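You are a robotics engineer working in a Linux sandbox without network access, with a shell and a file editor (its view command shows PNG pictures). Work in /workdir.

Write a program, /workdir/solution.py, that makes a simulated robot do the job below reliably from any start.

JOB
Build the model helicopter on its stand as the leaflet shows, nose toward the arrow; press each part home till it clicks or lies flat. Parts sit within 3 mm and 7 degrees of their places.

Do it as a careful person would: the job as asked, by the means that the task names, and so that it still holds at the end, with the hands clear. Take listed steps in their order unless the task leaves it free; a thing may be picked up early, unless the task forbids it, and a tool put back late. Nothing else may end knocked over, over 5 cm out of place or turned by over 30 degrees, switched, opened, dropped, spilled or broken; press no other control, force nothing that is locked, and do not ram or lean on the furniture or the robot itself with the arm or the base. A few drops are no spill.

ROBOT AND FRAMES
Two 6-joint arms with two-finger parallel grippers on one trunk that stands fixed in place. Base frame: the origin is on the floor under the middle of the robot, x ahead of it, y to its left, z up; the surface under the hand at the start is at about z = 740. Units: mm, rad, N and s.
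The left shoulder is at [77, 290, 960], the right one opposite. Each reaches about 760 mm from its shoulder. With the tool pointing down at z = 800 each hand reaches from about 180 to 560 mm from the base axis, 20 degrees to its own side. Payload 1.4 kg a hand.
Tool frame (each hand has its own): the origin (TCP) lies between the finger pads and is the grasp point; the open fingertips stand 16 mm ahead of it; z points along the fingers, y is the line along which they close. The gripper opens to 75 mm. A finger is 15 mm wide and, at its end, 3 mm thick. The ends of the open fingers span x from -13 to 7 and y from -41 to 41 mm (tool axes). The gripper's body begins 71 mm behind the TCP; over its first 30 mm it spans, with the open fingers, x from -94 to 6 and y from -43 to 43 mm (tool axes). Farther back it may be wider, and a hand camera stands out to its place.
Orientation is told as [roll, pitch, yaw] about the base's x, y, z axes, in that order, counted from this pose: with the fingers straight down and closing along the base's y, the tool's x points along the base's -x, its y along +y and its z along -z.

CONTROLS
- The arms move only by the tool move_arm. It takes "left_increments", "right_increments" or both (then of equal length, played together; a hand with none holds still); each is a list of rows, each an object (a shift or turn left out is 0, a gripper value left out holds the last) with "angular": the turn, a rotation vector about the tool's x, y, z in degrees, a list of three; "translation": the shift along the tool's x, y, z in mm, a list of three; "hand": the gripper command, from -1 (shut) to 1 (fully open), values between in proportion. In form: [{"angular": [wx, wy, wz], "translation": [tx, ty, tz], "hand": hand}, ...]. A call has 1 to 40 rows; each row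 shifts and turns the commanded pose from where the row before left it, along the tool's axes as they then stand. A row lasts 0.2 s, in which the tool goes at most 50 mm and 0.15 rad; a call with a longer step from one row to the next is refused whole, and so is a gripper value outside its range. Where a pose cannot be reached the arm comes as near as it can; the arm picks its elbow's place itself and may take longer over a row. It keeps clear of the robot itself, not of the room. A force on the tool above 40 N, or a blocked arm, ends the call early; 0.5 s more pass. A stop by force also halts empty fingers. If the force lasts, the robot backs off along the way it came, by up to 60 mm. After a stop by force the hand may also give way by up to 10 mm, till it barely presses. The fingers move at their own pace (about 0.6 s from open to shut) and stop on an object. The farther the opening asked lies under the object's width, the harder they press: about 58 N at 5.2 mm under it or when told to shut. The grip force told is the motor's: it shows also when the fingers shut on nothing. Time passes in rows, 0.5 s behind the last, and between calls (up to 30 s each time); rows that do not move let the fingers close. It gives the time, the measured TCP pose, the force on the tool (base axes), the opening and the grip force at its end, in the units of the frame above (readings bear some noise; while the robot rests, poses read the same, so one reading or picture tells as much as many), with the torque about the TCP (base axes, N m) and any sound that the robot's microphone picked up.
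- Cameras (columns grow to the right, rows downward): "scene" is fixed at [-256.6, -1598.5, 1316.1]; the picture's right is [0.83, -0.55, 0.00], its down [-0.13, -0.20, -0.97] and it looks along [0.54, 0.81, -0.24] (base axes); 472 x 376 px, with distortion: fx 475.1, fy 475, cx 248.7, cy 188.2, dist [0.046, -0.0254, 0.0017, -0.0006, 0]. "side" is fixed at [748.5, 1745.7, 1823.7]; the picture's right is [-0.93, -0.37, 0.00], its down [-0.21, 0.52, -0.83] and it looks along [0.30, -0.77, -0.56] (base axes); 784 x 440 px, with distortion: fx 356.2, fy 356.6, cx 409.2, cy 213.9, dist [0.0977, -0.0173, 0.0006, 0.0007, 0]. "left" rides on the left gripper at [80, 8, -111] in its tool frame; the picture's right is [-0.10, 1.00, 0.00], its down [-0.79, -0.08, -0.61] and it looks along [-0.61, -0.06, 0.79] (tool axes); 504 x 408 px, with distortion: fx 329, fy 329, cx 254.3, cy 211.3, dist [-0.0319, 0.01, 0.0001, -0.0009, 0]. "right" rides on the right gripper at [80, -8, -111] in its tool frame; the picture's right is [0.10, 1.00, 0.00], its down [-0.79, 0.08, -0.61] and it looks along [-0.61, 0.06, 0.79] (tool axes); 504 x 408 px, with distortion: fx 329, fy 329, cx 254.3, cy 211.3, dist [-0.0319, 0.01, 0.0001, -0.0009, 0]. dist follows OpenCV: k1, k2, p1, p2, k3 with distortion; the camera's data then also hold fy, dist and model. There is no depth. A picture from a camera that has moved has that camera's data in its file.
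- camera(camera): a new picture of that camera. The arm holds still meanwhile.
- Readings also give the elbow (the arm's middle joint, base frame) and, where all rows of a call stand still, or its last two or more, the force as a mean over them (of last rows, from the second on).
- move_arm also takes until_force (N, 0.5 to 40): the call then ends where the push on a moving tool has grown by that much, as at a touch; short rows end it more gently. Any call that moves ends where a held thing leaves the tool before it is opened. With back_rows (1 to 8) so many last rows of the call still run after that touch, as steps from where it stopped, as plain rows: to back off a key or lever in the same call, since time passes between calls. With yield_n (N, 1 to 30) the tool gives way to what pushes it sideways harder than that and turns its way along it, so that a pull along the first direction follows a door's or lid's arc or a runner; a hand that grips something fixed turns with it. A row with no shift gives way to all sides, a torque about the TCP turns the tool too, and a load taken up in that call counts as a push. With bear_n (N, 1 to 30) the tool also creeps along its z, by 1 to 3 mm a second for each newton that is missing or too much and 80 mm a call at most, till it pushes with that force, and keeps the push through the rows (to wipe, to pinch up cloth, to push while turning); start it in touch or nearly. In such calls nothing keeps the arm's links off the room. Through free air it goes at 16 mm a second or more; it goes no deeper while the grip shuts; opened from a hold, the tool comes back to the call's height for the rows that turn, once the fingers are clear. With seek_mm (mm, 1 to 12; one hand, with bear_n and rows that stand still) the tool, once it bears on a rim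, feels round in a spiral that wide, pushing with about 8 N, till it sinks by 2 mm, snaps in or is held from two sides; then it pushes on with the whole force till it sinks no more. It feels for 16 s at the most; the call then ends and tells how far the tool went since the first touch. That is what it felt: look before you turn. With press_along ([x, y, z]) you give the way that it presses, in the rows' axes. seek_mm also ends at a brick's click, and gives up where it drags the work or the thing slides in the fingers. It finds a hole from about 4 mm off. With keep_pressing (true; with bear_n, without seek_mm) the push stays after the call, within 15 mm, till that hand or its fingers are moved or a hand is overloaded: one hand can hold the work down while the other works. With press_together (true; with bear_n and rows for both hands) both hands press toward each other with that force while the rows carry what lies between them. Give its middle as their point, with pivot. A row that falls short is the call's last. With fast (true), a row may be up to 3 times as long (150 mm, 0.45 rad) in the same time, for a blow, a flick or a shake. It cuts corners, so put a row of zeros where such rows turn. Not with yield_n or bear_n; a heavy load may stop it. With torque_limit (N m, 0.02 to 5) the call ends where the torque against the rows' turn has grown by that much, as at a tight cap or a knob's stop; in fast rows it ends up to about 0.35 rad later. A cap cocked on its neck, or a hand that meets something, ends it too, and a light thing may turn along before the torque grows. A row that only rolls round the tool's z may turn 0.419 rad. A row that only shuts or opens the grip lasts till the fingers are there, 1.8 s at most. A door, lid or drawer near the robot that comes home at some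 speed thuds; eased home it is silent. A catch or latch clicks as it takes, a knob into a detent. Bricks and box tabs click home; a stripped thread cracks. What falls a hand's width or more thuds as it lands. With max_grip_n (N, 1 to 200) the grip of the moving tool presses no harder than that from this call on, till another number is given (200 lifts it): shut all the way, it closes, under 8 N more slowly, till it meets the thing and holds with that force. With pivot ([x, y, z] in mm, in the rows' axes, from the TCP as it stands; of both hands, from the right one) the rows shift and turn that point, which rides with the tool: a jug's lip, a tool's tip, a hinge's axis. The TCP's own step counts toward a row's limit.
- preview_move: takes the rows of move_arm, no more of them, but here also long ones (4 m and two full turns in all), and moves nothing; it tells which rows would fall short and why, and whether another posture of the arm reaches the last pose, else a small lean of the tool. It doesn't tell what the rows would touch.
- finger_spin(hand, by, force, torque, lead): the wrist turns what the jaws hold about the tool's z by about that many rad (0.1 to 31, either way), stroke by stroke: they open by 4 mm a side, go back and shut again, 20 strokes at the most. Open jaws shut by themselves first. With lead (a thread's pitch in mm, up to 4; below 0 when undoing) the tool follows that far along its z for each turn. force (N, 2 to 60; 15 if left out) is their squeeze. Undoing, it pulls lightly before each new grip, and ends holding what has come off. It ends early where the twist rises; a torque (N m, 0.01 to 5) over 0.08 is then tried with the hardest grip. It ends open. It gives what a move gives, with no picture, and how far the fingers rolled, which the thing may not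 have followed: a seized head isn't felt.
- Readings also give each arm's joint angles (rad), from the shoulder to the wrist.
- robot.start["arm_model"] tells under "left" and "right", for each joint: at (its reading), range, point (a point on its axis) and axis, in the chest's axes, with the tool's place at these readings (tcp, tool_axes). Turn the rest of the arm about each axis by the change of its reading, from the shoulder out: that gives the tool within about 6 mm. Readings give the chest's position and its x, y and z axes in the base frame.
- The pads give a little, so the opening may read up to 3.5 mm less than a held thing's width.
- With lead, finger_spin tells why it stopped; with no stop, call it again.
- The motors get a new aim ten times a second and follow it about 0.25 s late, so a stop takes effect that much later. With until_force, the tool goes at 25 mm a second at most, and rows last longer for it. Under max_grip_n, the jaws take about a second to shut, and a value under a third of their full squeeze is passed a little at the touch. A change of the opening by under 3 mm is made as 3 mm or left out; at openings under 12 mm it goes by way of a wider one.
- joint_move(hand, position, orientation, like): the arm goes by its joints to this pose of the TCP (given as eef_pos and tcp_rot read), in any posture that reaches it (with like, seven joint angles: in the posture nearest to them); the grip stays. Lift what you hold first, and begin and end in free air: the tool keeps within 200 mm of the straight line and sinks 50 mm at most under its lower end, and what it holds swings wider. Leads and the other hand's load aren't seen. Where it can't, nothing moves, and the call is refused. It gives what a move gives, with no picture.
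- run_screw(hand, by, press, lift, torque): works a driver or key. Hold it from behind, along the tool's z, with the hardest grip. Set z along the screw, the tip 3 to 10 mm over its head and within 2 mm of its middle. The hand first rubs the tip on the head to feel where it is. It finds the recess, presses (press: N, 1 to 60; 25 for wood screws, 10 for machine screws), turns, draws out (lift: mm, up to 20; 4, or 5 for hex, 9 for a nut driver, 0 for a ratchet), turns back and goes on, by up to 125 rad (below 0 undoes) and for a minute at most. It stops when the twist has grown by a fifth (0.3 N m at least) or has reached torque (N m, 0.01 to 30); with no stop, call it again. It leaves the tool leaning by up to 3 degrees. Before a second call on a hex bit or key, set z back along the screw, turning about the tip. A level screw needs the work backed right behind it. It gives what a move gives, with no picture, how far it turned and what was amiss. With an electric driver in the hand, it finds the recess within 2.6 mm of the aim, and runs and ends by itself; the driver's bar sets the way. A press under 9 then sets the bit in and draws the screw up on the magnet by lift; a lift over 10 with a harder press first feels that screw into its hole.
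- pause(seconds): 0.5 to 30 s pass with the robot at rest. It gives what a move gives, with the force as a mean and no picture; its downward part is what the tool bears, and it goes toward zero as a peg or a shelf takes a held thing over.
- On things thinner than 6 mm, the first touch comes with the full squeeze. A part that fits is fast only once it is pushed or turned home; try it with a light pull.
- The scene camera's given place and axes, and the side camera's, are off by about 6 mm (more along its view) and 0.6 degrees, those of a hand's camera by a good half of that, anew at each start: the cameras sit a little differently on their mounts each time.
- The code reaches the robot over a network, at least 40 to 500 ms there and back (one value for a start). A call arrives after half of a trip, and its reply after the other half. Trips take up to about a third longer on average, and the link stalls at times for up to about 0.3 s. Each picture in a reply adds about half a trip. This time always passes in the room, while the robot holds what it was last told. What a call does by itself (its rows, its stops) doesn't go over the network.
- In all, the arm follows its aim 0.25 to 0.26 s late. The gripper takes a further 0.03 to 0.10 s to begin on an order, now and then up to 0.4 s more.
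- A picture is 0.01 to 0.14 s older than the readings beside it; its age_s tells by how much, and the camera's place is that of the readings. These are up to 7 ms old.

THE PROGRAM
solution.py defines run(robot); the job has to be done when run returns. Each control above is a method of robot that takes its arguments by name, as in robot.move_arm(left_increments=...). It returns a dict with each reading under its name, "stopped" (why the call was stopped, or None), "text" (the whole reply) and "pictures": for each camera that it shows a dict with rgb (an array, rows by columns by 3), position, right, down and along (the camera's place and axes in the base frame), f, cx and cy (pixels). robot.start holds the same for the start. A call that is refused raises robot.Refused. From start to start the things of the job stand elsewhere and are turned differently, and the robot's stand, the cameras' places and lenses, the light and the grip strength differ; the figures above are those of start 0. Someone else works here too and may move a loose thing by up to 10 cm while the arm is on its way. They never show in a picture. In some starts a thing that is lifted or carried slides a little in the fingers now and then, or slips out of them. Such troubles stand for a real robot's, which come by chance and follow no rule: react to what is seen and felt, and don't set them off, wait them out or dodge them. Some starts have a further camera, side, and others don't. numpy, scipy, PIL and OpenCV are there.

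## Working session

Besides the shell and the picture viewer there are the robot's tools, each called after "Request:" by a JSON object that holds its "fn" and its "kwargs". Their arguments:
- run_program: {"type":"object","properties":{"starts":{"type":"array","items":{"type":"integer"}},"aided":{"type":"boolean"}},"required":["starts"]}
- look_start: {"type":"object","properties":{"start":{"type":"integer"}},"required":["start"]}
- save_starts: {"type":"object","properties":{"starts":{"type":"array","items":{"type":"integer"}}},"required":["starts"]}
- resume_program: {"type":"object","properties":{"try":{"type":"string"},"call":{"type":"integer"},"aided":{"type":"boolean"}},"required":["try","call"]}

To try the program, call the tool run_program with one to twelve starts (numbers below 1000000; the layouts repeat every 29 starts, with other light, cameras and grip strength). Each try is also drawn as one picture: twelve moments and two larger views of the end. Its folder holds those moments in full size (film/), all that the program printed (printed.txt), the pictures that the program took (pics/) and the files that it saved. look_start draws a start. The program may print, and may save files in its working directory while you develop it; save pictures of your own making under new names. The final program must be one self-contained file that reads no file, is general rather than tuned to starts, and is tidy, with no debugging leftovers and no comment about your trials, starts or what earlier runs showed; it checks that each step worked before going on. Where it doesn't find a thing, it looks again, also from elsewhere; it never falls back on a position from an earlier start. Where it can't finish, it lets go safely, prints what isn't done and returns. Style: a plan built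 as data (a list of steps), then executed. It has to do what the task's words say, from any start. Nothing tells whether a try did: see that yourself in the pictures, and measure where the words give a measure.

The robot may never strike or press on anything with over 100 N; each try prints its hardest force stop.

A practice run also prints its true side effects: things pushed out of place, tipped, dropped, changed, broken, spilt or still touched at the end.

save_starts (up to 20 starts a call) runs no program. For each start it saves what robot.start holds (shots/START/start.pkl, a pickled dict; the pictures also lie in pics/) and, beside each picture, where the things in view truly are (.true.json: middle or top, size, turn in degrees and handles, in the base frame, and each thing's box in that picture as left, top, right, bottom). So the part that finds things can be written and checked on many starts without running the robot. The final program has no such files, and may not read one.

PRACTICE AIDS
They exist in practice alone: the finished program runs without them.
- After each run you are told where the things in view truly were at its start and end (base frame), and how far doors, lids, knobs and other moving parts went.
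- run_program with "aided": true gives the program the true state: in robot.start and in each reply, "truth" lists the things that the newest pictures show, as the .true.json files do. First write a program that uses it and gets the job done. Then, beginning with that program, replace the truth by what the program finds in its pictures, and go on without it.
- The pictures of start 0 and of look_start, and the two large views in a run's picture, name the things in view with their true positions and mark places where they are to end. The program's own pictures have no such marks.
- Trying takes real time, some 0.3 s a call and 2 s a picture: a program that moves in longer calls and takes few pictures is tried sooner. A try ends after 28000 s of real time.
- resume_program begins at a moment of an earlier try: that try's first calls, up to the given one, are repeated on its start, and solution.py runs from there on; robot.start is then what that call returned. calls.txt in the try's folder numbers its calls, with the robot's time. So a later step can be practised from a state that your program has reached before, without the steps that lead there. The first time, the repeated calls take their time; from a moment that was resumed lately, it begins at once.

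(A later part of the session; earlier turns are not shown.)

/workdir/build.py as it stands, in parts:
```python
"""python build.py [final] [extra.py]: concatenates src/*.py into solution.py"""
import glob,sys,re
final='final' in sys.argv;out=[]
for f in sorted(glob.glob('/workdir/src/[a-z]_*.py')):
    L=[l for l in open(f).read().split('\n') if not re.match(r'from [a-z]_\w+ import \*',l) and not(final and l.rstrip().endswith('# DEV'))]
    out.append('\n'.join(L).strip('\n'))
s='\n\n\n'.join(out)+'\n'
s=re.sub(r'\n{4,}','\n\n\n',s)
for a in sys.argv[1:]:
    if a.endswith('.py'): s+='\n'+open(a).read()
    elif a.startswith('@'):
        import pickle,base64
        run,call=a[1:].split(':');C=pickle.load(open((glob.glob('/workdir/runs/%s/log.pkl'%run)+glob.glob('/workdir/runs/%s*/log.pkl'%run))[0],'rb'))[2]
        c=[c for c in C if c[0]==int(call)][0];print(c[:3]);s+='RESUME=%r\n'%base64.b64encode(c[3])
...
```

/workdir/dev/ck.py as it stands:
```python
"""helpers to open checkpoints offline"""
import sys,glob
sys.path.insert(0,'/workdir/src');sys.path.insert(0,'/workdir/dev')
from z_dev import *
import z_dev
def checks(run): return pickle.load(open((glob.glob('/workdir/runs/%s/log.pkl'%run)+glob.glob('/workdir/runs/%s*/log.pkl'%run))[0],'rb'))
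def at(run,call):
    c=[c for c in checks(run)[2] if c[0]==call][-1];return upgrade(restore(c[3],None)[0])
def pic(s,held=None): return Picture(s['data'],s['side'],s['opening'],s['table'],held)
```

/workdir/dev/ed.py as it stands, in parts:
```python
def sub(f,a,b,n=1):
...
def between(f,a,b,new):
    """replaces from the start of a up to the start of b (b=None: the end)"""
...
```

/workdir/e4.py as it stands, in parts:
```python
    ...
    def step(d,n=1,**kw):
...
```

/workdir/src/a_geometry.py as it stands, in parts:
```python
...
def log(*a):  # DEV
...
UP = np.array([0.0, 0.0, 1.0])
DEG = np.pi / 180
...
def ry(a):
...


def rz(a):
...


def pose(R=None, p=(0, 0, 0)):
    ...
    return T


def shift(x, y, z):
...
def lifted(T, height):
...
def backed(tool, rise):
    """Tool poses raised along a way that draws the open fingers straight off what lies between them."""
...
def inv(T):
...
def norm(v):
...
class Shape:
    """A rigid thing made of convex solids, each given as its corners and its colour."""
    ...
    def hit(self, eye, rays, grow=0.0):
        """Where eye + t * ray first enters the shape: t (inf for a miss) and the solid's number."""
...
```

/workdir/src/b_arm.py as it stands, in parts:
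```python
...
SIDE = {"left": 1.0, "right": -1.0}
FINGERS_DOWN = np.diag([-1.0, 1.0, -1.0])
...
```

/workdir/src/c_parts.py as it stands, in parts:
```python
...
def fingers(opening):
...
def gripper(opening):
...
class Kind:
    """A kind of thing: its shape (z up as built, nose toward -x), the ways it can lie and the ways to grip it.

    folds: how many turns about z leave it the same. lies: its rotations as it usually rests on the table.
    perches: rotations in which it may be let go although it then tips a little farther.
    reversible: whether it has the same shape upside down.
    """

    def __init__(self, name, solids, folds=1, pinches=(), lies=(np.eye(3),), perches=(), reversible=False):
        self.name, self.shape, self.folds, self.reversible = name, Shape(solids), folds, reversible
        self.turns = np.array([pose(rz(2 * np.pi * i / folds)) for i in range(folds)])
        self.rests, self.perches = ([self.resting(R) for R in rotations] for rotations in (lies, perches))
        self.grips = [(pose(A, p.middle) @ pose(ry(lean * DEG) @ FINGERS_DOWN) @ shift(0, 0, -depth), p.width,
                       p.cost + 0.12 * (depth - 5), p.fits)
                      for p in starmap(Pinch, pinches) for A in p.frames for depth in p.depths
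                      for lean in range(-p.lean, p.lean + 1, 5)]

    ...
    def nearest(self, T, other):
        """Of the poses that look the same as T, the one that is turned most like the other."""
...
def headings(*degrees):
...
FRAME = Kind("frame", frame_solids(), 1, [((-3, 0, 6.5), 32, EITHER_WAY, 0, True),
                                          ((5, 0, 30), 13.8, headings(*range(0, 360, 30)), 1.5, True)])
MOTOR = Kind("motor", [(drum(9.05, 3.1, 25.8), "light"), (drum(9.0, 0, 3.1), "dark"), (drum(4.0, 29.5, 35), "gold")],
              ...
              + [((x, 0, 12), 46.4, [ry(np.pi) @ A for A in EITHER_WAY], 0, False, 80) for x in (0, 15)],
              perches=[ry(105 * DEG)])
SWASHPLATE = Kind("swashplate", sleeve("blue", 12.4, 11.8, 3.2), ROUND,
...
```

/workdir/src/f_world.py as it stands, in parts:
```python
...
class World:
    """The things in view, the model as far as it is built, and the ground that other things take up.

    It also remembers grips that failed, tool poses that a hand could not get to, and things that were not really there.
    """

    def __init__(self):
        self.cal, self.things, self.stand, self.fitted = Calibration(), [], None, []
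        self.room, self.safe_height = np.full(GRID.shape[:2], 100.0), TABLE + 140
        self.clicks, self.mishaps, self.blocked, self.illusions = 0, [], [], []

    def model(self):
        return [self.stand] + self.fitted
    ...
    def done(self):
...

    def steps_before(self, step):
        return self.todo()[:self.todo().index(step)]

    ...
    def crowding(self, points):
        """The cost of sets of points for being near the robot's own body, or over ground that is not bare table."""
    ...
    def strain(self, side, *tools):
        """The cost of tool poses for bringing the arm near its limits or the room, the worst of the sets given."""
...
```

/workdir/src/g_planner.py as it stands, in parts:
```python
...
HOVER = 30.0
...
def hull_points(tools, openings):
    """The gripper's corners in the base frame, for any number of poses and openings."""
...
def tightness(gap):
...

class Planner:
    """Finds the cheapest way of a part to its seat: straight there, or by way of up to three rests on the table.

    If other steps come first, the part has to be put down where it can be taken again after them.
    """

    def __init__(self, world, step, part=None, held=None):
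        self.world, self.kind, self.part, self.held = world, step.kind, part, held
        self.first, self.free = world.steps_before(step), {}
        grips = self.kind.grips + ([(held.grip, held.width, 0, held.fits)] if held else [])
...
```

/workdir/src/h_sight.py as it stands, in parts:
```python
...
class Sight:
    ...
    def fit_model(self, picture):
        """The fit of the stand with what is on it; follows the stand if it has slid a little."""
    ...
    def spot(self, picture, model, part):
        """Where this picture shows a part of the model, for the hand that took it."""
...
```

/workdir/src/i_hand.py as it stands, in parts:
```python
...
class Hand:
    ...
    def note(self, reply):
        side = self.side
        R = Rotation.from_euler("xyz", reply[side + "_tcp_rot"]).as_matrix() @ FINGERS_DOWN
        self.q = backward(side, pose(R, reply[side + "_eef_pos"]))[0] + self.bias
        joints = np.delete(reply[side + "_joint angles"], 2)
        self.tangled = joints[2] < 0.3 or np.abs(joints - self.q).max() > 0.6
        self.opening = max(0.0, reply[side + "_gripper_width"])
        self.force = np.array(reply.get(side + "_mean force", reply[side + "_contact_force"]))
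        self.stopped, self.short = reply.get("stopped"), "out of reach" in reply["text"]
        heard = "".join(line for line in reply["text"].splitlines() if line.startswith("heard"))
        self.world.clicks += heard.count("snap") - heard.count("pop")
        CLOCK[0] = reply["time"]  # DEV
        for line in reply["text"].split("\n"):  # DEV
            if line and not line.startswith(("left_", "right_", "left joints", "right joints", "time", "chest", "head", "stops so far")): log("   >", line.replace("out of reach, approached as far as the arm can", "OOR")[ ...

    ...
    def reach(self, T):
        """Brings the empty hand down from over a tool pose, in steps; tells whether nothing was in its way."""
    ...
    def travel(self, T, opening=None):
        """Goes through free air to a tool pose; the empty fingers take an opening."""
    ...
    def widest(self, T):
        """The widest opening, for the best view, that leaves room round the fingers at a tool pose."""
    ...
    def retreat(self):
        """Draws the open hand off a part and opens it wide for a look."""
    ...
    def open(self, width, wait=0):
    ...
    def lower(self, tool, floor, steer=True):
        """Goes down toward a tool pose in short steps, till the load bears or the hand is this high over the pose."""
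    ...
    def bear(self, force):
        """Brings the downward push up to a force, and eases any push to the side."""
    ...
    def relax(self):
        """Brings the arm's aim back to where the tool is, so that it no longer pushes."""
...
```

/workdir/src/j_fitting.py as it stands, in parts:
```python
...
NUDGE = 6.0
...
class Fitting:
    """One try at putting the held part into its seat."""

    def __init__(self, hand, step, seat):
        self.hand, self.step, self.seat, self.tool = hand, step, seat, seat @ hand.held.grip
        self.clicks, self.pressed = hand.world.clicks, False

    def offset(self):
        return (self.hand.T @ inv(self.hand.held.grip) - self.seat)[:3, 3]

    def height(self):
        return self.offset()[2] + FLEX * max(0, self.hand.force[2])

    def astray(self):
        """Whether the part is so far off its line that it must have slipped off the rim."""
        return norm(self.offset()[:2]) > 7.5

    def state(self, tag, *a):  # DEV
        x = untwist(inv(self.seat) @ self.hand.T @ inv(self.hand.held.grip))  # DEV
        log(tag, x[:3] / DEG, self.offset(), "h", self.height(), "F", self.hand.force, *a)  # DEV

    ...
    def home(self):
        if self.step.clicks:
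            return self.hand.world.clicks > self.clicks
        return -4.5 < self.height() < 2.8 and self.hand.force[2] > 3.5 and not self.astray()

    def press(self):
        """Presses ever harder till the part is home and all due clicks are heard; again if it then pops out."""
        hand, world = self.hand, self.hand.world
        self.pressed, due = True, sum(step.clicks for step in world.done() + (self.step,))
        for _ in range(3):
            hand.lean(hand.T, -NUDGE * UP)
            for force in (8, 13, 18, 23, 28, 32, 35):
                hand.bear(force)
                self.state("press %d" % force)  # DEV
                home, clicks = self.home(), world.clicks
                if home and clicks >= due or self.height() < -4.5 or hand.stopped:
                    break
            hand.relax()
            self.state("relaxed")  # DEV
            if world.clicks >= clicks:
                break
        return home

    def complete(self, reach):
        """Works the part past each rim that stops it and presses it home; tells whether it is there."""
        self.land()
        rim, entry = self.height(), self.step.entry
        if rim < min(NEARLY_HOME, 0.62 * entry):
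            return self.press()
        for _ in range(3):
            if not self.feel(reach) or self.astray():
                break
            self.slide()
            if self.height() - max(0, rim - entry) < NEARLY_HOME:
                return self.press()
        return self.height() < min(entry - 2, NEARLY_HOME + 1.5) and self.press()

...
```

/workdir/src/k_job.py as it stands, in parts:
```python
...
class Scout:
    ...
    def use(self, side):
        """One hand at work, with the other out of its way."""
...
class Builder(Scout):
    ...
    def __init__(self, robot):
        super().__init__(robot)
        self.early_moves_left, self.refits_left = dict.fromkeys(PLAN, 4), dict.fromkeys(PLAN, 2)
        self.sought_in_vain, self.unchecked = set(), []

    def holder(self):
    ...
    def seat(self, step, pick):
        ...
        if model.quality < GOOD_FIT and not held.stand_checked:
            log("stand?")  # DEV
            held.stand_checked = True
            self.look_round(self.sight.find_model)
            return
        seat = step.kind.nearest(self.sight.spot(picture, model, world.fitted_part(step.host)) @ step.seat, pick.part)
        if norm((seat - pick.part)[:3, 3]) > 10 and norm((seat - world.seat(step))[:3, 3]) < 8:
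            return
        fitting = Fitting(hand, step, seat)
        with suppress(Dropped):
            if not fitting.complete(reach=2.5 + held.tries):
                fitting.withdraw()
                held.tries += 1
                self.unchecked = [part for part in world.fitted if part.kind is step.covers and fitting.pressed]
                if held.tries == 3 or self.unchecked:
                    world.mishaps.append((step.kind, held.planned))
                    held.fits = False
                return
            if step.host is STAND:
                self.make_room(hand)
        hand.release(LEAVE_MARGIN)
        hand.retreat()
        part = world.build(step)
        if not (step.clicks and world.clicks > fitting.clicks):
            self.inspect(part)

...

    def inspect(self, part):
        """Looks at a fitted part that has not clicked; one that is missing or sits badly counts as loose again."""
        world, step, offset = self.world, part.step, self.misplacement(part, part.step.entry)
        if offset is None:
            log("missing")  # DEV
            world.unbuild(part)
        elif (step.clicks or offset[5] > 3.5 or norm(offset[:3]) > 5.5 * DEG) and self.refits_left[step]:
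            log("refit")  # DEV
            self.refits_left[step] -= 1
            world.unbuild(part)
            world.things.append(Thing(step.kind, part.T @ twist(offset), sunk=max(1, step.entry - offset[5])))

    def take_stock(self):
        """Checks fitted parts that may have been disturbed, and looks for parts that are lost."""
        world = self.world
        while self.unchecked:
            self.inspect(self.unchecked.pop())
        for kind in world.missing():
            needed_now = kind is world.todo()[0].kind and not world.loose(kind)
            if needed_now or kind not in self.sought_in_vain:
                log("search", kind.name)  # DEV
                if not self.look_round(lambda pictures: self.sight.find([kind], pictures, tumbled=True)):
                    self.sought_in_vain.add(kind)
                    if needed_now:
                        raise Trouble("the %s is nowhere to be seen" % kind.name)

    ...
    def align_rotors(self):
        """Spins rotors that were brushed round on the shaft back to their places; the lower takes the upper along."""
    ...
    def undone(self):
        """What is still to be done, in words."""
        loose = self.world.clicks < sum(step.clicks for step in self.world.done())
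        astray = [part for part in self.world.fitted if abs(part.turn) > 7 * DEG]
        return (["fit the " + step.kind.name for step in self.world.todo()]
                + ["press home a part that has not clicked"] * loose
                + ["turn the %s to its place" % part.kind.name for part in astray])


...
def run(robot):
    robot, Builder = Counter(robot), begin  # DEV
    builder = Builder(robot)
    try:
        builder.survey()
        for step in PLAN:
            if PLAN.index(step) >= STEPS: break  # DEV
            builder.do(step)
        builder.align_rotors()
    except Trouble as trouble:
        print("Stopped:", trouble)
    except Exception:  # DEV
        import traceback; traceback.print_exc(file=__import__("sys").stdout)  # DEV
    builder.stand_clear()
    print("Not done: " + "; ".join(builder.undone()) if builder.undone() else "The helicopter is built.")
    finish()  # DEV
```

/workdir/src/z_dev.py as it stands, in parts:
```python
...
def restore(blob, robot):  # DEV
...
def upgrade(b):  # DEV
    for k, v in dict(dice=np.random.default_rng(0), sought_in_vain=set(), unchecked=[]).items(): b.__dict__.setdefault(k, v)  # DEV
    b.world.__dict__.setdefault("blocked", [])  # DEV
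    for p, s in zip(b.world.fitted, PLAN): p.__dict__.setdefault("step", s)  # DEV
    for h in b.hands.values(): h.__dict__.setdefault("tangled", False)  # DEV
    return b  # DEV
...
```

```bash
cd /workdir && grep -n "def hit" -A16 src/a_geometry.py src/b_arm.py | cut -c1-160; sed -n 154,198p src/h_sight.py; grep -n "def find_model" -A28 src/h_sight.py; cat dev/ed.py; sed -n 216,228p src/c_parts.py; grep -n "def backed" -A4 src/*.py | cut -c1-140;  grep -n "def lifted" -A4 src/*.py | cut -c1-140
```

```text
src/a_geometry.py:184:    def hit(self, eye, rays, grow=0.0):
src/a_geometry.py-185-        """Where eye + t * ray first enters the shape: t (inf for a miss) and the solid's number."""
src/a_geometry.py-186-        best, which, way = np.full(len(rays), np.inf), np.full(len(rays), -1), unit(rays)
src/a_geometry.py-187-        for index, (planes, middle, radius) in enumerate(self.solids):
src/a_geometry.py-188-            to = middle - eye
src/a_geometry.py-189-            near = np.flatnonzero(to @ to - (way @ to) ** 2 < (radius + 2 * abs(grow)) ** 2)
src/a_geometry.py-190-            if len(near):
src/a_geometry.py-191-                rate = rays[near] @ planes[:, :3].T
src/a_geometry.py-192-                t = (grow - planes[:, 3] - planes[:, :3] @ eye) / np.where(np.abs(rate) < 1e-9, 1e-9, rate)
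src/a_geometry.py-193-                enter, leave = np.where(rate < 0, t, -np.inf).max(1), np.where(rate >= 0, t, np.inf).min(1)
src/a_geometry.py-194-                good = (enter < leave) & (enter > 0) & (enter < best[near])
src/a_geometry.py-195-                best[near[good]], which[near[good]] = enter[good], index
src/a_geometry.py-196-        return best, which
src/a_geometry.py-197-
src/a_geometry.py-198-    def exposed(self, eye, outline_only):
src/a_geometry.py-199-        """The edge samples that show from a viewpoint."""
src/a_geometry.py-200-        back = eye - self.point
    def fit_model(self, picture):
        """The fit of the stand with what is on it; follows the stand if it has slid a little."""
        stand, shape = self.world.stand, model_after(self.world.done()).shape
        T, cov = self.cal.expect(picture, stand)
        screens = self.screens(picture, shape, T, [part for part in self.world.model() if part.kind not in SPINNING])
        fit = Fit(picture, shape, T, cov + on_table(stand, 1.5, 2.5), screens)
        record("model", picture, model_after(self.world.done()), fit)  # DEV
        log("   model", untwist(inv(T) @ fit.T) / ([DEG] * 3 + [1] * 3), "q", fit.quality, int(fit.seen))  # DEV
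        slide = stand.freedom().T @ untwist(inv(T) @ fit.T)
        if fit.quality > GOOD_FIT and (abs(slide[0]) > 1.5 * DEG or norm(slide[1:]) > 3):
            log("stand moved")  # DEV
            self.world.set_stand(Thing(STAND, stand.T @ twist(stand.freedom() @ slide)))
            self.cal.add(picture, self.world.stand, fit)
            self.cal.solve()
        return fit

    def fit_part(self, picture, model, part, play, span=6, height=0):
        """The fit of one part of the model, starting from that of the whole."""
        place = lifted(inv(self.world.stand.T) @ part.T, height)
        T, cov = model.T @ place, carry(inv(place), model.cov) + play
        fit = fit_turned(picture, part.kind, T, cov, self.screens(picture, part.kind.shape, T, [part]), span)
        record("locate", picture, part.kind, fit)  # DEV
        log("   locate", part.kind.name, untwist(inv(T) @ fit.T) / ([DEG] * 3 + [1] * 3), "q", fit.quality, int(fit.seen))  # DEV
        return fit

    def spot(self, picture, model, part):
        """Where this picture shows a part of the model, for the hand that took it."""
        return self.cal.camera(picture) @ self.fit_part(picture, model, part, spread([0.4, 0.4, 1], [0.7, 0.7, 0.5])).T

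    def misplacement(self, picture, part, rise):
        """The twist by which a fitted part is off its place, up to some height; None if the picture doesn't show it."""
        model, least = self.fit_model(picture), 60 if part.kind in SPINNING else 12
        for heights, span, tilt in (([0], 6, 2), (np.arange(0, rise + 4, 7), 90, 4)):
            doubt = spread([tilt, tilt, 3], [2, 2, 3])
            fit = max((self.fit_part(picture, model, part, doubt, span, height) for height in heights),
                      key=lambda fit: fit.quality * (fit.seen > least))
            offset = part.kind.offset(model.T @ part.place, fit.T)
            log("RESULT", part.kind.name, offset / ([DEG] * 3 + [1] * 3), "q %.2f %.2f" % (model.quality, fit.quality), int(fit.seen))  # DEV
            if fit.seen <= least:
                return None
            screens = self.screens(picture, part.kind.shape, fit.T, [part])
            colour = colour_match(picture, part.kind.shape, fit.T, screens)
            if fit.quality > 0.55 and colour > 0.25 and norm(offset[3:5]) < 5:
                return offset

250:    def find_model(self, pictures):
251-        """Looks for the stand with all that is on it; tells whether it is there."""
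252-        world, things = self.world, self.world.things
253-        world.things = [thing for thing in things if thing not in world.model()]
254-        found = self.find([model_after(world.done())], pictures)
255-        world.things = things
256-        if found:
257-            world.set_stand(found)
258-        return bool(found)
259-
260-    def map_ground(self, pictures, smallest):
261-        """Marks patches of ground over some size that no picture shows as bare table or as one of the known things."""
262-        bare = GRID[..., 0] < 230
263-        cells = np.dstack([GRID, np.full(GRID.shape[:2], TABLE)])
264-        for picture in pictures:
265-            view = inv(self.cal.camera(picture))
266-            known = picture.covered([(thing.kind.shape, view @ thing.T) for thing in self.world.things], 4)
267-            free = np.maximum(picture.colour_maps()[0] / 255, known) * (known | ~self.hidden(picture))
268-            seen = move(view, cells)
269-            uv = picture.project(seen)
270-            in_view = picture.inside(uv) & (seen[..., 2] > 0)
271-            bare |= in_view & (sample(cv2.medianBlur(free.astype(np.float32), 5), uv) > 0.4)
272-        for size, operation in ((5, cv2.MORPH_OPEN), (round(smallest / CELL), cv2.MORPH_CLOSE)):
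273-            bare = cv2.morphologyEx(bare.astype(np.uint8), operation, np.ones((size, size), np.uint8)) > 0
274-        self.world.room = CELL * (ndimage.distance_transform_edt(bare) - ndimage.distance_transform_edt(~bare))
def sub(f,a,b,n=1):
    s=open('/workdir/src/'+f).read();assert s.count(a)>=1,(f,a);assert n!=1 or s.count(a)==1,(f,a,s.count(a));open('/workdir/src/'+f,'w').write(s.replace(a,b))
def between(f,a,b,new):
    """replaces from the start of a up to the start of b (b=None: the end)"""
    s=open('/workdir/src/'+f).read();assert s.count(a)==1,(f,a,s.count(a));i=s.index(a);j=s.index(b,i+1) if b else len(s);open('/workdir/src/'+f,'w').write(s[:i]+new+s[j:])

class Step:
    """A part, the part it goes on, its seat there, how far above the seat the two first meet, and whether it clicks.

    turn: its angle on the host in degrees. covers: a part that it goes over, and may disturb in a try that fails.
    """

    def __init__(self, kind, host, seat, entry, clicks, turn=0, covers=None):
        self.kind, self.host, self.entry, self.clicks, self.covers = kind, host, entry, clicks, covers
        self.seat = pose(rz(turn * DEG), seat)


PLAN = [
src/a_geometry.py:58:def backed(tool, rise):
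src/a_geometry.py-59-    """Tool poses raised along a way that draws the open fingers straight off what lies between them."""
src/a_geometry.py-60-    way, raised = UP - tool[..., 2:3, 1] * tool[..., :3, 1], np.array(tool)
src/a_geometry.py-61-    raised[..., :3, 3] += rise * way / way[..., 2:]
src/a_geometry.py-62-    return raised
src/a_geometry.py:54:def lifted(T, height):
src/a_geometry.py-55-    return shift(0, 0, height) @ T
src/a_geometry.py-56-
src/a_geometry.py-57-
src/a_geometry.py-58-def backed(tool, rise):
```

```bash
cd /workdir && head -22 src/a_geometry.py && python - <<'E'
import sys; sys.path.insert(0,'dev')
from ed import *
# sounds in order
sub('f_world.py','''    It also remembers grips that failed, tool poses that a hand could not get to, and things that were not really there.
''','''    It also remembers the clicks heard (a snap as a part goes home, a pop as one comes loose), grips that failed,
    tool poses that a hand could not get to, and things that were not really there.
''')
sub('f_world.py','self.clicks, self.mishaps, self.blocked, self.illusions = 0, [], [], []','self.sounds, self.mishaps, self.blocked, self.illusions = [], [], [], []')
sub('f_world.py','''    def steps_before(self, step):''','''    def owed(self):
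        """How many of the fitted parts that click are not fast."""
        return sum(step.clicks for step in self.done()) - self.sounds.count("snap") + self.sounds.count("pop")

    def steps_before(self, step):''')
sub('i_hand.py','''        self.world.clicks += heard.count("snap") - heard.count("pop")''','''        self.world.sounds += re.findall("snap|pop", heard)''')
# kinds
sub('c_parts.py','''    reversible: whether it has the same shape upside down.
''','''    reversible: whether it has the same shape upside down. crown: the x at which a finger can press on its top.
''')
sub('c_parts.py','''    def __init__(self, name, solids, folds=1, pinches=(), lies=(np.eye(3),), perches=(), reversible=False):
        self.name, self.shape, self.folds, self.reversible = name, Shape(solids), folds, reversible
''','''    def __init__(self, name, solids, folds=1, pinches=(), lies=(np.eye(3),), perches=(), reversible=False, crown=0):
        self.name, self.shape, self.folds, self.reversible, self.crown = name, Shape(solids), folds, reversible, crown
''')
sub('c_parts.py','''((5, 0, 30), 13.8, headings(*range(0, 360, 30)), 1.5, True)])''','''((5, 0, 30), 13.8, headings(*range(0, 360, 30)), 1.5, True)], crown=5)''')
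sub('c_parts.py','''perches=[ry(105 * DEG)])''','''perches=[ry(105 * DEG)], crown=16)''')
# planner
sub('g_planner.py','''class Planner:
''','''class Tamp:
    """A press with the lowest edge of the shut fingertips on top of a fitted part."""

    def __init__(self, world, part):
        shape, above = gripper(0), np.array([part.kind.crown, 0, 200])
        top = above - part.kind.shape.hit(above, -UP[None])[0][0] * UP
        grips = np.array([pose(rz(heading * DEG) @ ry(lean * DEG) @ FINGERS_DOWN, top)
                          @ shift(5 * np.sign(lean), 0, -16)
                          for heading, lean in product(range(0, 360, 20), range(-40, 41, 10))])
        tools = part.T @ grips
        cost = (np.arccos(-grips[:, 2, 2].clip(-1, 1)) / 0.5) ** 2 + world.crowding(hull_points(tools, 0.0))
        costs = np.array([cost + world.strain(side, tools, backed(tools, HOVER)) for side in SIDE])
        self.cost = np.inf
        for hand, k in zip(*np.unravel_index(costs.argsort(axis=None), costs.shape)):
            if costs[hand, k] >= self.cost:
                break
            gap = 5 if part.kind.shape.gap(shape, lifted(grips[k], 3), 1) > 0 else 0
            for height in (4, HOVER / 2, HOVER):
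                gap = world.gap(shape, backed(tools[k], height), gap, part)
            if costs[hand, k] + tightness(gap) < self.cost:
                self.cost, self.side, self.grip = costs[hand, k] + tightness(gap), list(SIDE)[hand], grips[k]


class Planner:
''')
# fitting
sub('j_fitting.py','''    """One try at putting the held part into its seat."""

    def __init__(self, hand, step, seat):
        self.hand, self.step, self.seat, self.tool = hand, step, seat, seat @ hand.held.grip
        self.clicks, self.pressed = hand.world.clicks, False

    def offset(self):
        return (self.hand.T @ inv(self.hand.held.grip) - self.seat)[:3, 3]
''','''    """One try at putting a part into its seat; grip is the tool's pose on the part."""

    def __init__(self, hand, step, seat, grip):
        self.hand, self.step, self.seat, self.grip, self.tool = hand, step, seat, grip, seat @ grip
        self.earlier_sounds, self.pressed = len(hand.world.sounds), False

    def sounds(self):
        return self.hand.world.sounds[self.earlier_sounds:]

    def offset(self):
        return (self.hand.T @ inv(self.grip) - self.seat)[:3, 3]
''')
sub('j_fitting.py','self.hand.T @ inv(self.hand.held.grip))  # DEV','self.hand.T @ inv(self.grip))  # DEV')
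sub('j_fitting.py','''            return self.hand.world.clicks > self.clicks
''','''            return self.sounds()[-1:] == ["snap"]
''')
between('j_fitting.py','    def press(self):','    def complete(self','''    def press(self, rounds=2):
        """Presses ever harder till the part is home; again, from a relaxed arm, if one that clicks jams or pops out."""
        hand, self.pressed = self.hand, True
        for _ in range(rounds):
            hand.lean(hand.T, -NUDGE * UP)
            for force in (8, 13, 18, 23, 28, 32, 35):
                hand.bear(force)
                self.state("press %d" % force)  # DEV
                home = self.home()
                if home or self.height() < -4.5 or hand.stopped:
                    break
            hand.relax()
            self.state("relaxed")  # DEV
            if not self.step.clicks:
                return home
            if self.home() or self.astray():
                break
        return "snap" in self.sounds()

''')
# job
sub('k_job.py','''        self.sought_in_vain, self.unchecked = set(), []
''','''        self.sought_in_vain, self.unchecked, self.owed_in_vain = set(), [], 0
''')
sub('k_job.py','fitting = Fitting(hand, step, seat)','fitting = Fitting(hand, step, seat, held.grip)')
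sub('k_job.py','if not (step.clicks and world.clicks > fitting.clicks):','if not (step.clicks and fitting.home()):')
sub('k_job.py','''    def inspect(self, part):''','''    def tamp(self, part):
        """Presses on a fitted part with shut fingers."""
        tamp = Tamp(self.world, part)
        log("== tamp", part.kind.name, tamp.cost)  # DEV
        if np.isinf(tamp.cost):
            return
        hand, above = self.use(tamp.side), backed(part.T @ tamp.grip, HOVER + 4)
        hand.travel(above, hand.widest(above) or 0)
        picture = hand.picture()
        seat = part.kind.nearest(self.sight.spot(picture, self.sight.fit_model(picture), part), part.T)
        fitting = Fitting(hand, part.step, seat, tamp.grip)
        hand.open(0)
        if hand.reach(lifted(fitting.tool, 4)):
            hand.lower(fitting.tool, -3)
            fitting.state("touch")  # DEV
            fitting.press(rounds=1)
        hand.retreat()

    def fasten(self):
        """Presses on the parts that click, the latest first, while one of them is not fast; tells whether all are."""
        for part in self.world.fitted[::-1]:
            if part.step.clicks and self.world.owed() > self.owed_in_vain:
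                with suppress(Trouble):
                    self.tamp(part)
        return self.world.owed() <= self.owed_in_vain

    def inspect(self, part):''')
sub('k_job.py','''        elif (step.clicks or offset[5] > 3.5 or norm(offset[:3]) > 5.5 * DEG) and self.refits_left[step]:
''','''        elif self.refits_left[step] and (offset[5] > 3.5 or norm(offset[:3]) > 5.5 * DEG
                                         or step.clicks and not self.fasten()):
''')
sub('k_job.py','''            self.inspect(self.unchecked.pop())
''','''            self.inspect(self.unchecked.pop())
        if not self.fasten():
            self.owed_in_vain = world.owed()
''')
sub('k_job.py','''        loose = self.world.clicks < sum(step.clicks for step in self.world.done())
''','')
sub('k_job.py','''["press home a part that has not clicked"] * loose''','''["press home a part that has not clicked"] * (self.world.owed() > 0)''')
sub('k_job.py','''        builder.align_rotors()
    except''','''        builder.fasten()
        builder.align_rotors()
    except''')
sub('z_dev.py','sought_in_vain=set(), unchecked=[])','sought_in_vain=set(), unchecked=[], owed_in_vain=0)')
sub('z_dev.py','''    b.world.__dict__.setdefault("blocked", [])  # DEV
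''','''    b.world.__dict__.setdefault("blocked", []); b.world.__dict__.setdefault("sounds", ["snap"] * getattr(b.world, "clicks", 0))  # DEV
''')
E
grep -n "clicks" src/*.py | grep -v "Step(" | cut -c1-150
```

```text
from collections import namedtuple
from contextlib import suppress
from copy import copy
from functools import cache, cached_property
from itertools import product, repeat, starmap

import cv2
import numpy as np
from scipy import ndimage
from scipy.spatial import ConvexHull
from scipy.spatial.transform import Rotation

import pickle, time  # DEV
np.set_printoptions(precision=1, suppress=True, linewidth=220)  # DEV
EVENTS, CLOCK, QUIET, OUT = [], [0.0], [False], [None]  # DEV
def log(*a):  # DEV
    if not QUIET[0]: print("%5.0f" % CLOCK[0], *[round(float(x), 2) if isinstance(x, (float, np.floating)) else x for x in a], flush=True, file=OUT[0])  # DEV
def record(tag, picture, kind=None, *a):  # DEV
    EVENTS.append((tag, getattr(picture, "number", None), kind and kind.name + ("_%d" % len(kind.shape.pieces)) * (kind.name == "model"), [(x.T, x.quality, x.seen, x.guess) if hasattr(x, "quality") else x for x in a]))  # DEV
# ---------------------------------------------------------------- geometry (mm, rad)

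TABLE = 740.0
src/c_parts.py:218:    """A part, the part it goes on, its seat there, how far above the seat the two first meet, and whether it clicks.
src/c_parts.py:223:    def __init__(self, kind, host, seat, entry, clicks, turn=0, covers=None):
src/c_parts.py:224:        self.kind, self.host, self.entry, self.clicks, self.covers = kind, host, entry, clicks, covers
src/f_world.py:53:    It also remembers the clicks heard (a snap as a part goes home, a pop as one comes loose), grips that failed,
src/f_world.py:88:        return sum(step.clicks for step in self.done()) - self.sounds.count("snap") + self.sounds.count("pop")
src/j_fitting.py:80:        if self.step.clicks:
src/j_fitting.py:85:        """Presses ever harder till the part is home; again, from a relaxed arm, if one that clicks jams or pops out."""
src/j_fitting.py:97:            if not self.step.clicks:
src/k_job.py:297:        if not (step.clicks and fitting.home()):
src/k_job.py:338:            if part.step.clicks and self.world.owed() > self.owed_in_vain:
src/k_job.py:350:                                         or step.clicks and not self.fasten()):
src/z_dev.py:29:    b.world.__dict__.setdefault("blocked", []); b.world.__dict__.setdefault("sounds", ["snap"] * getattr(b.world, "clicks", 0))  # DEV
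```

```bash
cd /workdir && sed -i '1i import re' src/a_geometry.py && sed -n 490,498p runs/049_start152/calls.txt && sed -n 254,258p runs/050_start152/log.txt | cut -c1-100 && cat > dev/x152.py <<'E'
_begin = begin
def begin(robot):
    b = _begin(robot)
    for h in b.hands.values():
        h.note(robot.start); h.aim = h.q
    b.world.sounds.append("pop")
    return b
E
cat > /tmp/tp.py <<'E'
import sys,time
sys.path.insert(0,'/workdir/dev')
from ck import *
import glob
for run in ['050_start152']+[r[5:] for r in sorted(glob.glob('runs/047_*'))[:5]]:
    C=checks(run)[2]
    for n in (2,7,9,14):
        cs=[c for c in C if c[1]==n and not c[2]]
        if not cs: continue
        b=upgrade(restore(cs[0][3],None)[0]); out=[]; t=time.process_time()
        for p in b.world.fitted:
            if p.step.clicks:
                tp=Tamp(b.world,p)
                out.append('%s %s'%(p.kind.name[:5],'-' if np.isinf(tp.cost) else '%.1f/%d'%(tp.cost,np.degrees(np.arccos(min(1,-tp.grip[2,2]))))))
        print(run,n,' | '.join(out),'%.1fs'%(time.process_time()-t))
E
python /tmp/tp.py
```

```text
490 883.0 s move_arm
491 886.8 s move_arm
492 887.8 s move_arm
493 889.4 s move_arm
494 890.6 s move_arm
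495 895.8 s move_arm
496 895.8 s camera
497 897.8 s move_arm
498 897.9 s camera
 1029 press 18 [ 0.1  0.3 -0.1] [-2.   1.3 -9.2] h -4.89 F [ 2.2 -0.3 17.2]
 1033 relaxed [-0.5  1.5 -0.2] [-0.4 -1.3 -1.7] h -1.54 F [-1.6  0.3  0.8]
 1036 CHECK 583
 1036 == canopy l-10w46 l-10w46
 1053 down [-1.  -0.6  0.9] None [-1.4 -0.3  0.5]
050_start152 2 landi - | frame 0.0/0 0.2s
050_start152 7 landi - | frame - | motor 0.0/0 | motor 0.2/10 | recei 0.0/0 | main  0.5/19 0.4s
047_start121 2 landi - | frame 0.5/19 0.1s
047_start121 7 landi - | frame - | motor 0.6/10 | motor 0.9/10 | recei 0.5/10 | main  0.9/19 0.4s
047_start121 9 landi - | frame - | motor 0.6/10 | motor 0.9/10 | recei 0.5/10 | main  0.9/19 | canop 0.2/10 | tail  0.5/19 0.4s
047_start121 14 landi - | frame - | motor - | motor - | recei 1.2/29 | main  - | canop 0.5/19 | tail  0.5/19 | flyba 1.1/19 0.8s
047_start122 2 landi - | frame 0.1/0 0.1s
047_start122 7 landi - | frame - | motor 0.0/0 | motor 0.1/10 | recei 0.1/10 | main  0.5/19 0.3s
047_start122 9 landi - | frame - | motor 0.0/0 | motor 0.1/10 | recei 0.1/10 | main  0.5/19 | canop 0.0/0 | tail  0.5/19 0.3s
047_start122 14 landi - | frame - | motor - | motor - | recei - | main  - | canop 0.5/19 | tail  1.9/40 | flyba 0.5/19 1.1s
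047_start127 2 landi - | frame 0.0/0 0.3s
047_start127 7 landi - | frame - | motor 0.0/0 | motor 0.0/0 | recei 0.0/0 | main  0.1/10 0.7s
047_start127 9 landi - | frame - | motor 0.0/0 | motor 0.0/0 | recei 0.0/0 | main  0.1/10 | canop 0.0/0 | tail  0.0/0 0.7s
047_start127 14 landi - | frame - | motor - | motor - | recei 1.3/19 | main  - | canop 0.5/19 | tail  0.0/0 | flyba 0.2/10 2.4s
047_start128 2 landi - | frame 0.2/10 0.2s
047_start128 7 landi - | frame - | motor 0.1/0 | motor 0.1/10 | recei 0.2/10 | main  0.5/19 0.3s
047_start128 9 landi - | frame - | motor 0.1/0 | motor 0.1/10 | recei 0.2/10 | main  0.5/19 | canop 0.0/0 | tail  0.5/19 0.3s
047_start128 14 landi - | frame - | motor - | motor - | recei - | main  - | canop 0.5/19 | tail  1.9/40 | flyba 0.5/19 1.0s
047_start133 2 landi - | frame 0.0/0 0.2s
047_start133 7 landi - | frame - | motor 0.0/0 | motor 0.0/0 | recei 0.0/0 | main  0.1/10 0.6s
047_start133 9 landi - | frame - | motor 0.0/0 | motor 0.0/0 | recei 0.0/0 | main  0.1/10 | canop 0.5/19 | tail  0.0/0 0.6s
047_start133 14 landi - | frame - | motor - | motor - | recei 1.1/29 | main  - | canop 1.3/29 | tail  0.0/0 | flyba 0.2/10 2.2s
```

```bash
cd /workdir && python build.py dev/x152.py @050_start152:583
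```

```text
(583, 7, False)
2637 lines
```

Request:
{"fn": "resume_program", "kwargs": {"try": "049_start152", "call": 494}}

```text
start 152: the program ran to its end; ended at 1613 s after 429 calls; force stops 0; side effects: none; picture: runs/051_start152/film.png
truly, at the start (base frame, mm): building stand middle [475.0, 40.0, 749.0], turned -90.0 degrees; flight battery middle [572.0, 435.0, 749.0], turned 61.0 degrees; swashplate middle [584.0, -139.0, 746.0], turned 14.0 degrees; lower rotor middle [621.0, 115.0, 747.0], turned -88.0 degrees; rotor spacer middle [645.0, -260.0, 749.0], turned 28.0 degrees; upper rotor middle [473.0, -372.0, 747.0], turned 85.0 degrees; landing gear middle [361.0, 261.0, 757.0], turned 111.0 degrees; helicopter frame middle [547.0, 256.0, 758.0], turned -83.0 degrees; motor middle [450.0, -135.0, 749.0], turned 74.0 degrees; motor middle [343.0, -314.0, 749.0], turned 169.0 degrees; main shaft middle [280.0, -181.0, 756.0], turned -152.0 degrees; receiver middle [628.0, -61.0, 749.0], turned 19.0 degrees; tail boom middle [324.0, 77.0, 757.0], turned 147.0 degrees; canopy middle [355.0, 409.0, 761.0], turned -140.0 degrees; flybar middle [565.0, -6.0, 749.0], turned -86.0 degrees; shaft block middle [572.0, -230.0, 755.0], turned -90.0 degrees
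truly, at the end (base frame, mm): building stand middle [474.0, 41.0, 749.0], turned -90.0 degrees; flight battery middle [474.0, 115.0, 798.0], turned -90.0 degrees; swashplate middle [474.0, 41.0, 838.0], turned 36.0 degrees; lower rotor middle [475.0, 41.0, 851.0], turned -29.0 degrees; rotor spacer middle [474.0, 41.0, 867.0], turned 60.0 degrees; upper rotor middle [474.0, 41.0, 883.0], turned -115.0 degrees; landing gear middle [474.0, 41.0, 769.0], turned 90.0 degrees; helicopter frame middle [474.0, 46.0, 798.0], turned -90.0 degrees; motor middle [474.0, 12.0, 806.0], turned -90.0 degrees; motor middle [474.0, 70.0, 806.0], turned 90.0 degrees; main shaft middle [474.0, 41.0, 846.0], turned -25.0 degrees; receiver middle [475.0, -19.0, 797.0], turned 90.0 degrees; tail boom middle [476.0, -104.0, 813.0], turned -89.0 degrees; canopy middle [474.0, 133.0, 810.0], turned -90.0 degrees; flybar middle [474.0, 41.0, 900.0], turned -91.0 degrees; dust cover middle [265.0, -700.0, 779.0], turned -90.0 degrees
The helicopter is built.
188 MB, cpu 20, time 1613, calls 1012, pictures 56
```

```bash
cd /workdir && sed -n 1,75p runs/051_start152/log.txt | cut -c1-140
```

```text
  891 CHECK 583
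  891 == tamp main shaft 0.49
  896    model [-0.1 -0.1  0.5  0.4 -0.5 -0. ] q 0.68 830
  896    locate main shaft [ 0.1 -0.1 -0.1 -0.1 -0.1  0.1] q 0.67 177
  904 down [-0.1 -0.5 -0.5] None [ 2.  -1.8  0.6]
  906 touch [ 0.2 -0.2  0. ] [ 0.7 -0.7  2.3] h 2.88 F [ 1.9 -1.6  2.5]
  911 press 8 [-0.5 -0.2  0.2] [-3.4 -1.3 -1.3] h 0.81 F [ 0.9 -0.   8.3]
  914 press 13 [-0.7 -0.1  0.1] [-4.4 -0.4 -2.9] h 0.55 F [ 1.1 -1.1 13.7]
  916 press 18 [-0.9 -0.2  0.2] [-5.1 -0.7 -4.7] h -0.34 F [-0.4  0.1 17.4]
  918 press 23 [-1.7  0.1  0.1] [-8.9 -0.4 -7.8] h -2.13 F [ 1.2 -0.9 22.9]
  920 press 28 [-1.9  0.  -0.1] [-10.3  -0.5 -14. ] h -7.13 F [ 2.  -1.6 27.4]
  926 relaxed [ 0.3 -1.1  0.7] [-0.  -3.   2.2] h 2.4 F [-0.5  0.5  0.7]
  929 == tamp receiver 0.0
  944    model [ 0.  -0.1  0.6  0.6 -0.3  0.1] q 0.71 1048
  944    locate receiver [ 0.  -0.  -0.  -0.1  0.   0.1] q 0.83 79
  954 down [0.9 0.3 0.8] None [-2.1 -1.1  0.2]
  957 touch [ 0.3  0.2 -0.1] [0.6 0.7 1.3] h 1.96 F [2.  0.9 2.7]
  961 press 8 [ 0.2 -0.  -0.2] [-0.3  0.2 -0.6] h 1.27 F [-1.4 -1.   7.4]
  963 press 13 [-0.  -0.1 -0.2] [-1.4 -1.4 -2.2] h 1.04 F [-0.3 -0.1 13. ]
  965 press 18 [-0.2 -0.3  0.1] [-2.6 -0.8 -3.4] h 1.24 F [ 0.  -0.2 18.5]
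  968 press 23 [-0.5 -0.5  0.1] [-4.  -2.3 -5.9] h -0.35 F [ 1.   0.6 22.2]
  970 press 28 [-0.9 -0.9 -0. ] [ -5.8  -3.4 -11.6] h -4.83 F [ 0.1  0.1 27. ]
  975 relaxed [ 0.5  0.8 -0.2] [-0.   1.1  1.9] h 1.89 F [-0.3 -0.5 -0.1]
  978 == tamp motor 0.16
  980    model [-0.2  0.2  0.4  0.2  0.3  0.2] q 0.74 1589
  980    locate motor [-0.1  0.   0.   0.2  0.3  0.1] q 0.75 51
  994 down [ 0.1  1.7 -0.3] None [1.5 0.9 0.2]
  999 touch [ 0.2  0.5 -0.2] [1.2 1.5 1. ] h 1.93 F [2.1 0.4 3.6]
 1003 press 8 [ 0.3  0.2 -0.3] [ 0.5 -0.5 -1.4] h 0.72 F [-0.   0.   8.5]
 1006    > heard: snap
 1006 press 13 [ 0.2  0.  -0.2] [-0.7 -1.1 -2.7] h 0.75 F [ 0.5  0.1 13.7]
 1008 relaxed [ 0.6  1.2 -0.4] [0.5 1.6 1.2] h 1.66 F [2.4 0.4 1.9]
 1011 == canopy l-10w46 l-10w46
 1032 down [ 0.8  0.3 -0.9] None [-0.8 -0.7 -0. ]
 1034 shut [ 0.6 -0.1 -0.8] width 45.9 46.4 [0.2 0.1 0.1]
 1034 grip [ 0.2  0.1 -0.5  0.8 -0.1 -0.3] q 0.53 236 [(np.float64(0.53), 236), (np.float64(0.56), 236)]
 1036 CHECK 658
 1036 == canopy l-10w45
 1044    held q 0.6 0.6 236 [ 0.3 -0.9  0.5  0.1  0.1 -0.1]
 1044    model [ 0.  -0.   0.5  0.1 -0.6  0.1] q 0.68 693
 1044    locate frame [-0.1  0.3 -0.2 -0.9 -0.2  0.1] q 0.68 202
 1053 land [-0.1  0.  -0.2] [-0.3  0.2 10.7] h 10.79 F [-0.8  0.1  0.5]
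 1059 low [ 0.1 -0.3 -0.4] [ 0.6 -0.8  0.9] h 1.72 F [0.1 1.  3.4]
 1059 slide [ 0.1 -0.3 -0.4] [ 0.6 -0.8  0.9] h 1.72 F [0.1 1.  3.4]
 1064 press 8 [-0.4 -0.7 -0.6] [-2.2 -0.8 -2.2] h -0.15 F [1.2 0.1 8.1]
 1066 press 13 [-0.8 -0.6 -0.6] [-3.2 -0.1 -3.9] h -0.99 F [-0.2  0.2 11.7]
 1068    > heard: snap
 1068 press 18 [-0.9 -0.5 -0.6] [-3.5  0.3 -6.6] h -2.38 F [ 1.4 -0.9 17.1]
 1073 relaxed [-0.1 -0.9 -0.6] [ 0.5 -0.6 -0.6] h -0.25 F [-0.8  0.1  1.4]
 1076 CHECK 683
 1076 == tail boom l+47/t-44w5 l+52/t45w5 r+10w15 r+10w15
 1097 down [-0.7  0.2 -0.7] None [ 0.8  0.3 -0.1]
 1098 shut [-0.7 -0.1 -0.3] width 4.5 5.3 [ 0.4 -0.1  0.7]
 1098 grip [ 0.7 -0.3 -0.5 -0.8  0.3 -1. ] q 0.63 270 [(np.float64(0.63), 270), (np.float64(0.64), 269)]
 1100 CHECK 696
 1100 == tail boom l+51/t44w4 r+10w15 r+10w15
 1111    held q 0.62 0.63 271 [ 0.4  0.2  0.1 -0.   0.1  0.1]
 1120 set down [-0.9  1.2 -1.1] None [-0.  -0.3  0. ]
 1124 CHECK 712
 1124 == tail boom r+10w15 r+10w15
 1154 down [-0.1 -0.2 -0.5] None [-0.1  0.2  0.6]
 1155 shut [0.4 0.2 0.3] width 15.2 15.0 [0.6 0.1 0.6]
 1155 grip [ 0.  -0.  -0.6  0.7  0.1 -0. ] q 0.59 166 [(np.float64(0.59), 166), (np.float64(0.59), 166)]
 1157 CHECK 727
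 1157 == tail boom r+10w15
 1169    held q 0.59 0.69 165 [-0.1 -4.7  0.5 -3.2  0.1  3.8]
 1169    model [-0.  -0.1  0.5 -0.6 -1.2 -0.3] q 0.71 699
 1169    locate frame [-0.   0.1 -0.1 -0.3  0.2  0.1] q 0.8 189
 1176 land [ 0.  0. -0.] [0.3 0.2 7.5] h 8.31 F [-0.1 -0.2  3.2]
 1178 leg [ 0.3 -0.2 -0.1] [-1.5 -1.6  4.1] h 4.32 F [2.7 1.2 0.7] [-2.1 -1.4] drag 0.8 push 2.1
 1180 low [0.4 0.1 0.2] [ 0.1 -1.2  1. ] h 1.7 F [1.9 1.2 2.8]
 1180 slide [0.4 0.1 0.2] [ 0.1 -1.2  1. ] h 1.7 F [1.9 1.2 2.8]
 1184 press 8 [0.3 0.1 0.3] [-1.5 -1.  -1.2] h 0.91 F [-0.2 -0.5  8.3]
 1186 press 13 [ 0.  -0.1  0.1] [-1.7 -2.  -2.4] h 0.96 F [ 1.   0.6 13.6]
 1188    > heard: snap
```

```bash
cd /workdir && python build.py @050_start152:403 STEPS=7; for r in 038_start51 043_start71; do n=$(grep -n "heard: pop" runs/$r/log.txt | head -1 | cut -d: -f1); head -$((n+6)) runs/$r/log.txt | grep "CHECK\|heard" | tail -4; done; sed -n 357,364p runs/038_start51/calls.txt; sed -n 232,239p runs/043_start71/calls.txt
```

```text
(403, 6, True)
2630 lines
  740 CHECK 342
  772    > heard: snap
  778    > heard: pop
  778 CHECK 363
  476 CHECK 215
  508    > heard: snap
  514    > heard: pop
  515 CHECK 238
357 767.3 s move_arm
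358 769.1 s move_arm
359 771.9 s move_arm
360 775.0 s move_arm
361 776.5 s move_arm
362 778.3 s move_arm
363 778.7 s camera
364 787.6 s move_arm
232 504.7 s move_arm
233 507.7 s move_arm
234 511.2 s move_arm
235 512.2 s move_arm
236 513.9 s move_arm
237 515.1 s move_arm
238 515.3 s camera
239 532.2 s move_arm
```

Request:
{"fn": "resume_program", "kwargs": {"try": "050_start152", "call": 403}}

```text
start 152: the program ran to its end; ended at 1107 s after 207 calls; force stops 0; side effects: none; picture: runs/052_start152/film.png
truly, at the start (base frame, mm): building stand middle [475.0, 40.0, 749.0], turned -90.0 degrees; flight battery middle [572.0, 435.0, 749.0], turned 61.0 degrees; swashplate middle [584.0, -139.0, 746.0], turned 14.0 degrees; lower rotor middle [621.0, 115.0, 747.0], turned -88.0 degrees; rotor spacer middle [645.0, -260.0, 749.0], turned 28.0 degrees; upper rotor middle [473.0, -372.0, 747.0], turned 85.0 degrees; landing gear middle [361.0, 261.0, 757.0], turned 111.0 degrees; helicopter frame middle [547.0, 256.0, 758.0], turned -83.0 degrees; motor middle [450.0, -135.0, 749.0], turned 74.0 degrees; motor middle [343.0, -314.0, 749.0], turned 169.0 degrees; main shaft middle [280.0, -181.0, 756.0], turned -152.0 degrees; receiver middle [628.0, -61.0, 749.0], turned 19.0 degrees; tail boom middle [324.0, 77.0, 757.0], turned 147.0 degrees; canopy middle [355.0, 409.0, 761.0], turned -140.0 degrees; flybar middle [565.0, -6.0, 749.0], turned -86.0 degrees; shaft block middle [572.0, -230.0, 755.0], turned -90.0 degrees
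truly, at the end (base frame, mm): building stand middle [475.0, 40.0, 749.0], turned -90.0 degrees; flight battery middle [476.0, 114.0, 797.0], turned -90.0 degrees; swashplate middle [584.0, -139.0, 746.0], turned 14.0 degrees; lower rotor middle [621.0, 115.0, 747.0], turned -88.0 degrees; rotor spacer middle [645.0, -260.0, 749.0], turned 28.0 degrees; upper rotor middle [473.0, -372.0, 747.0], turned 85.0 degrees; landing gear middle [475.0, 40.0, 769.0], turned 90.0 degrees; helicopter frame middle [475.0, 45.0, 798.0], turned -90.0 degrees; motor middle [475.0, 11.0, 806.0], turned -165.0 degrees; motor middle [475.0, 69.0, 806.0], turned 90.0 degrees; main shaft middle [475.0, 40.0, 846.0], turned 0.0 degrees; receiver middle [475.0, -20.0, 797.0], turned 90.0 degrees; tail boom middle [324.0, 77.0, 757.0], turned 147.0 degrees; canopy middle [355.0, 409.0, 761.0], turned -140.0 degrees; flybar middle [473.0, 422.0, 749.0], turned 59.0 degrees; dust cover middle [265.0, -700.0, 779.0], turned -90.0 degrees
Not done: fit the canopy; fit the tail boom; fit the swashplate; fit the lower rotor; fit the spacer; fit the upper rotor; fit the flybar
209 MB, cpu 9, time 1107, calls 610, pictures 20
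```

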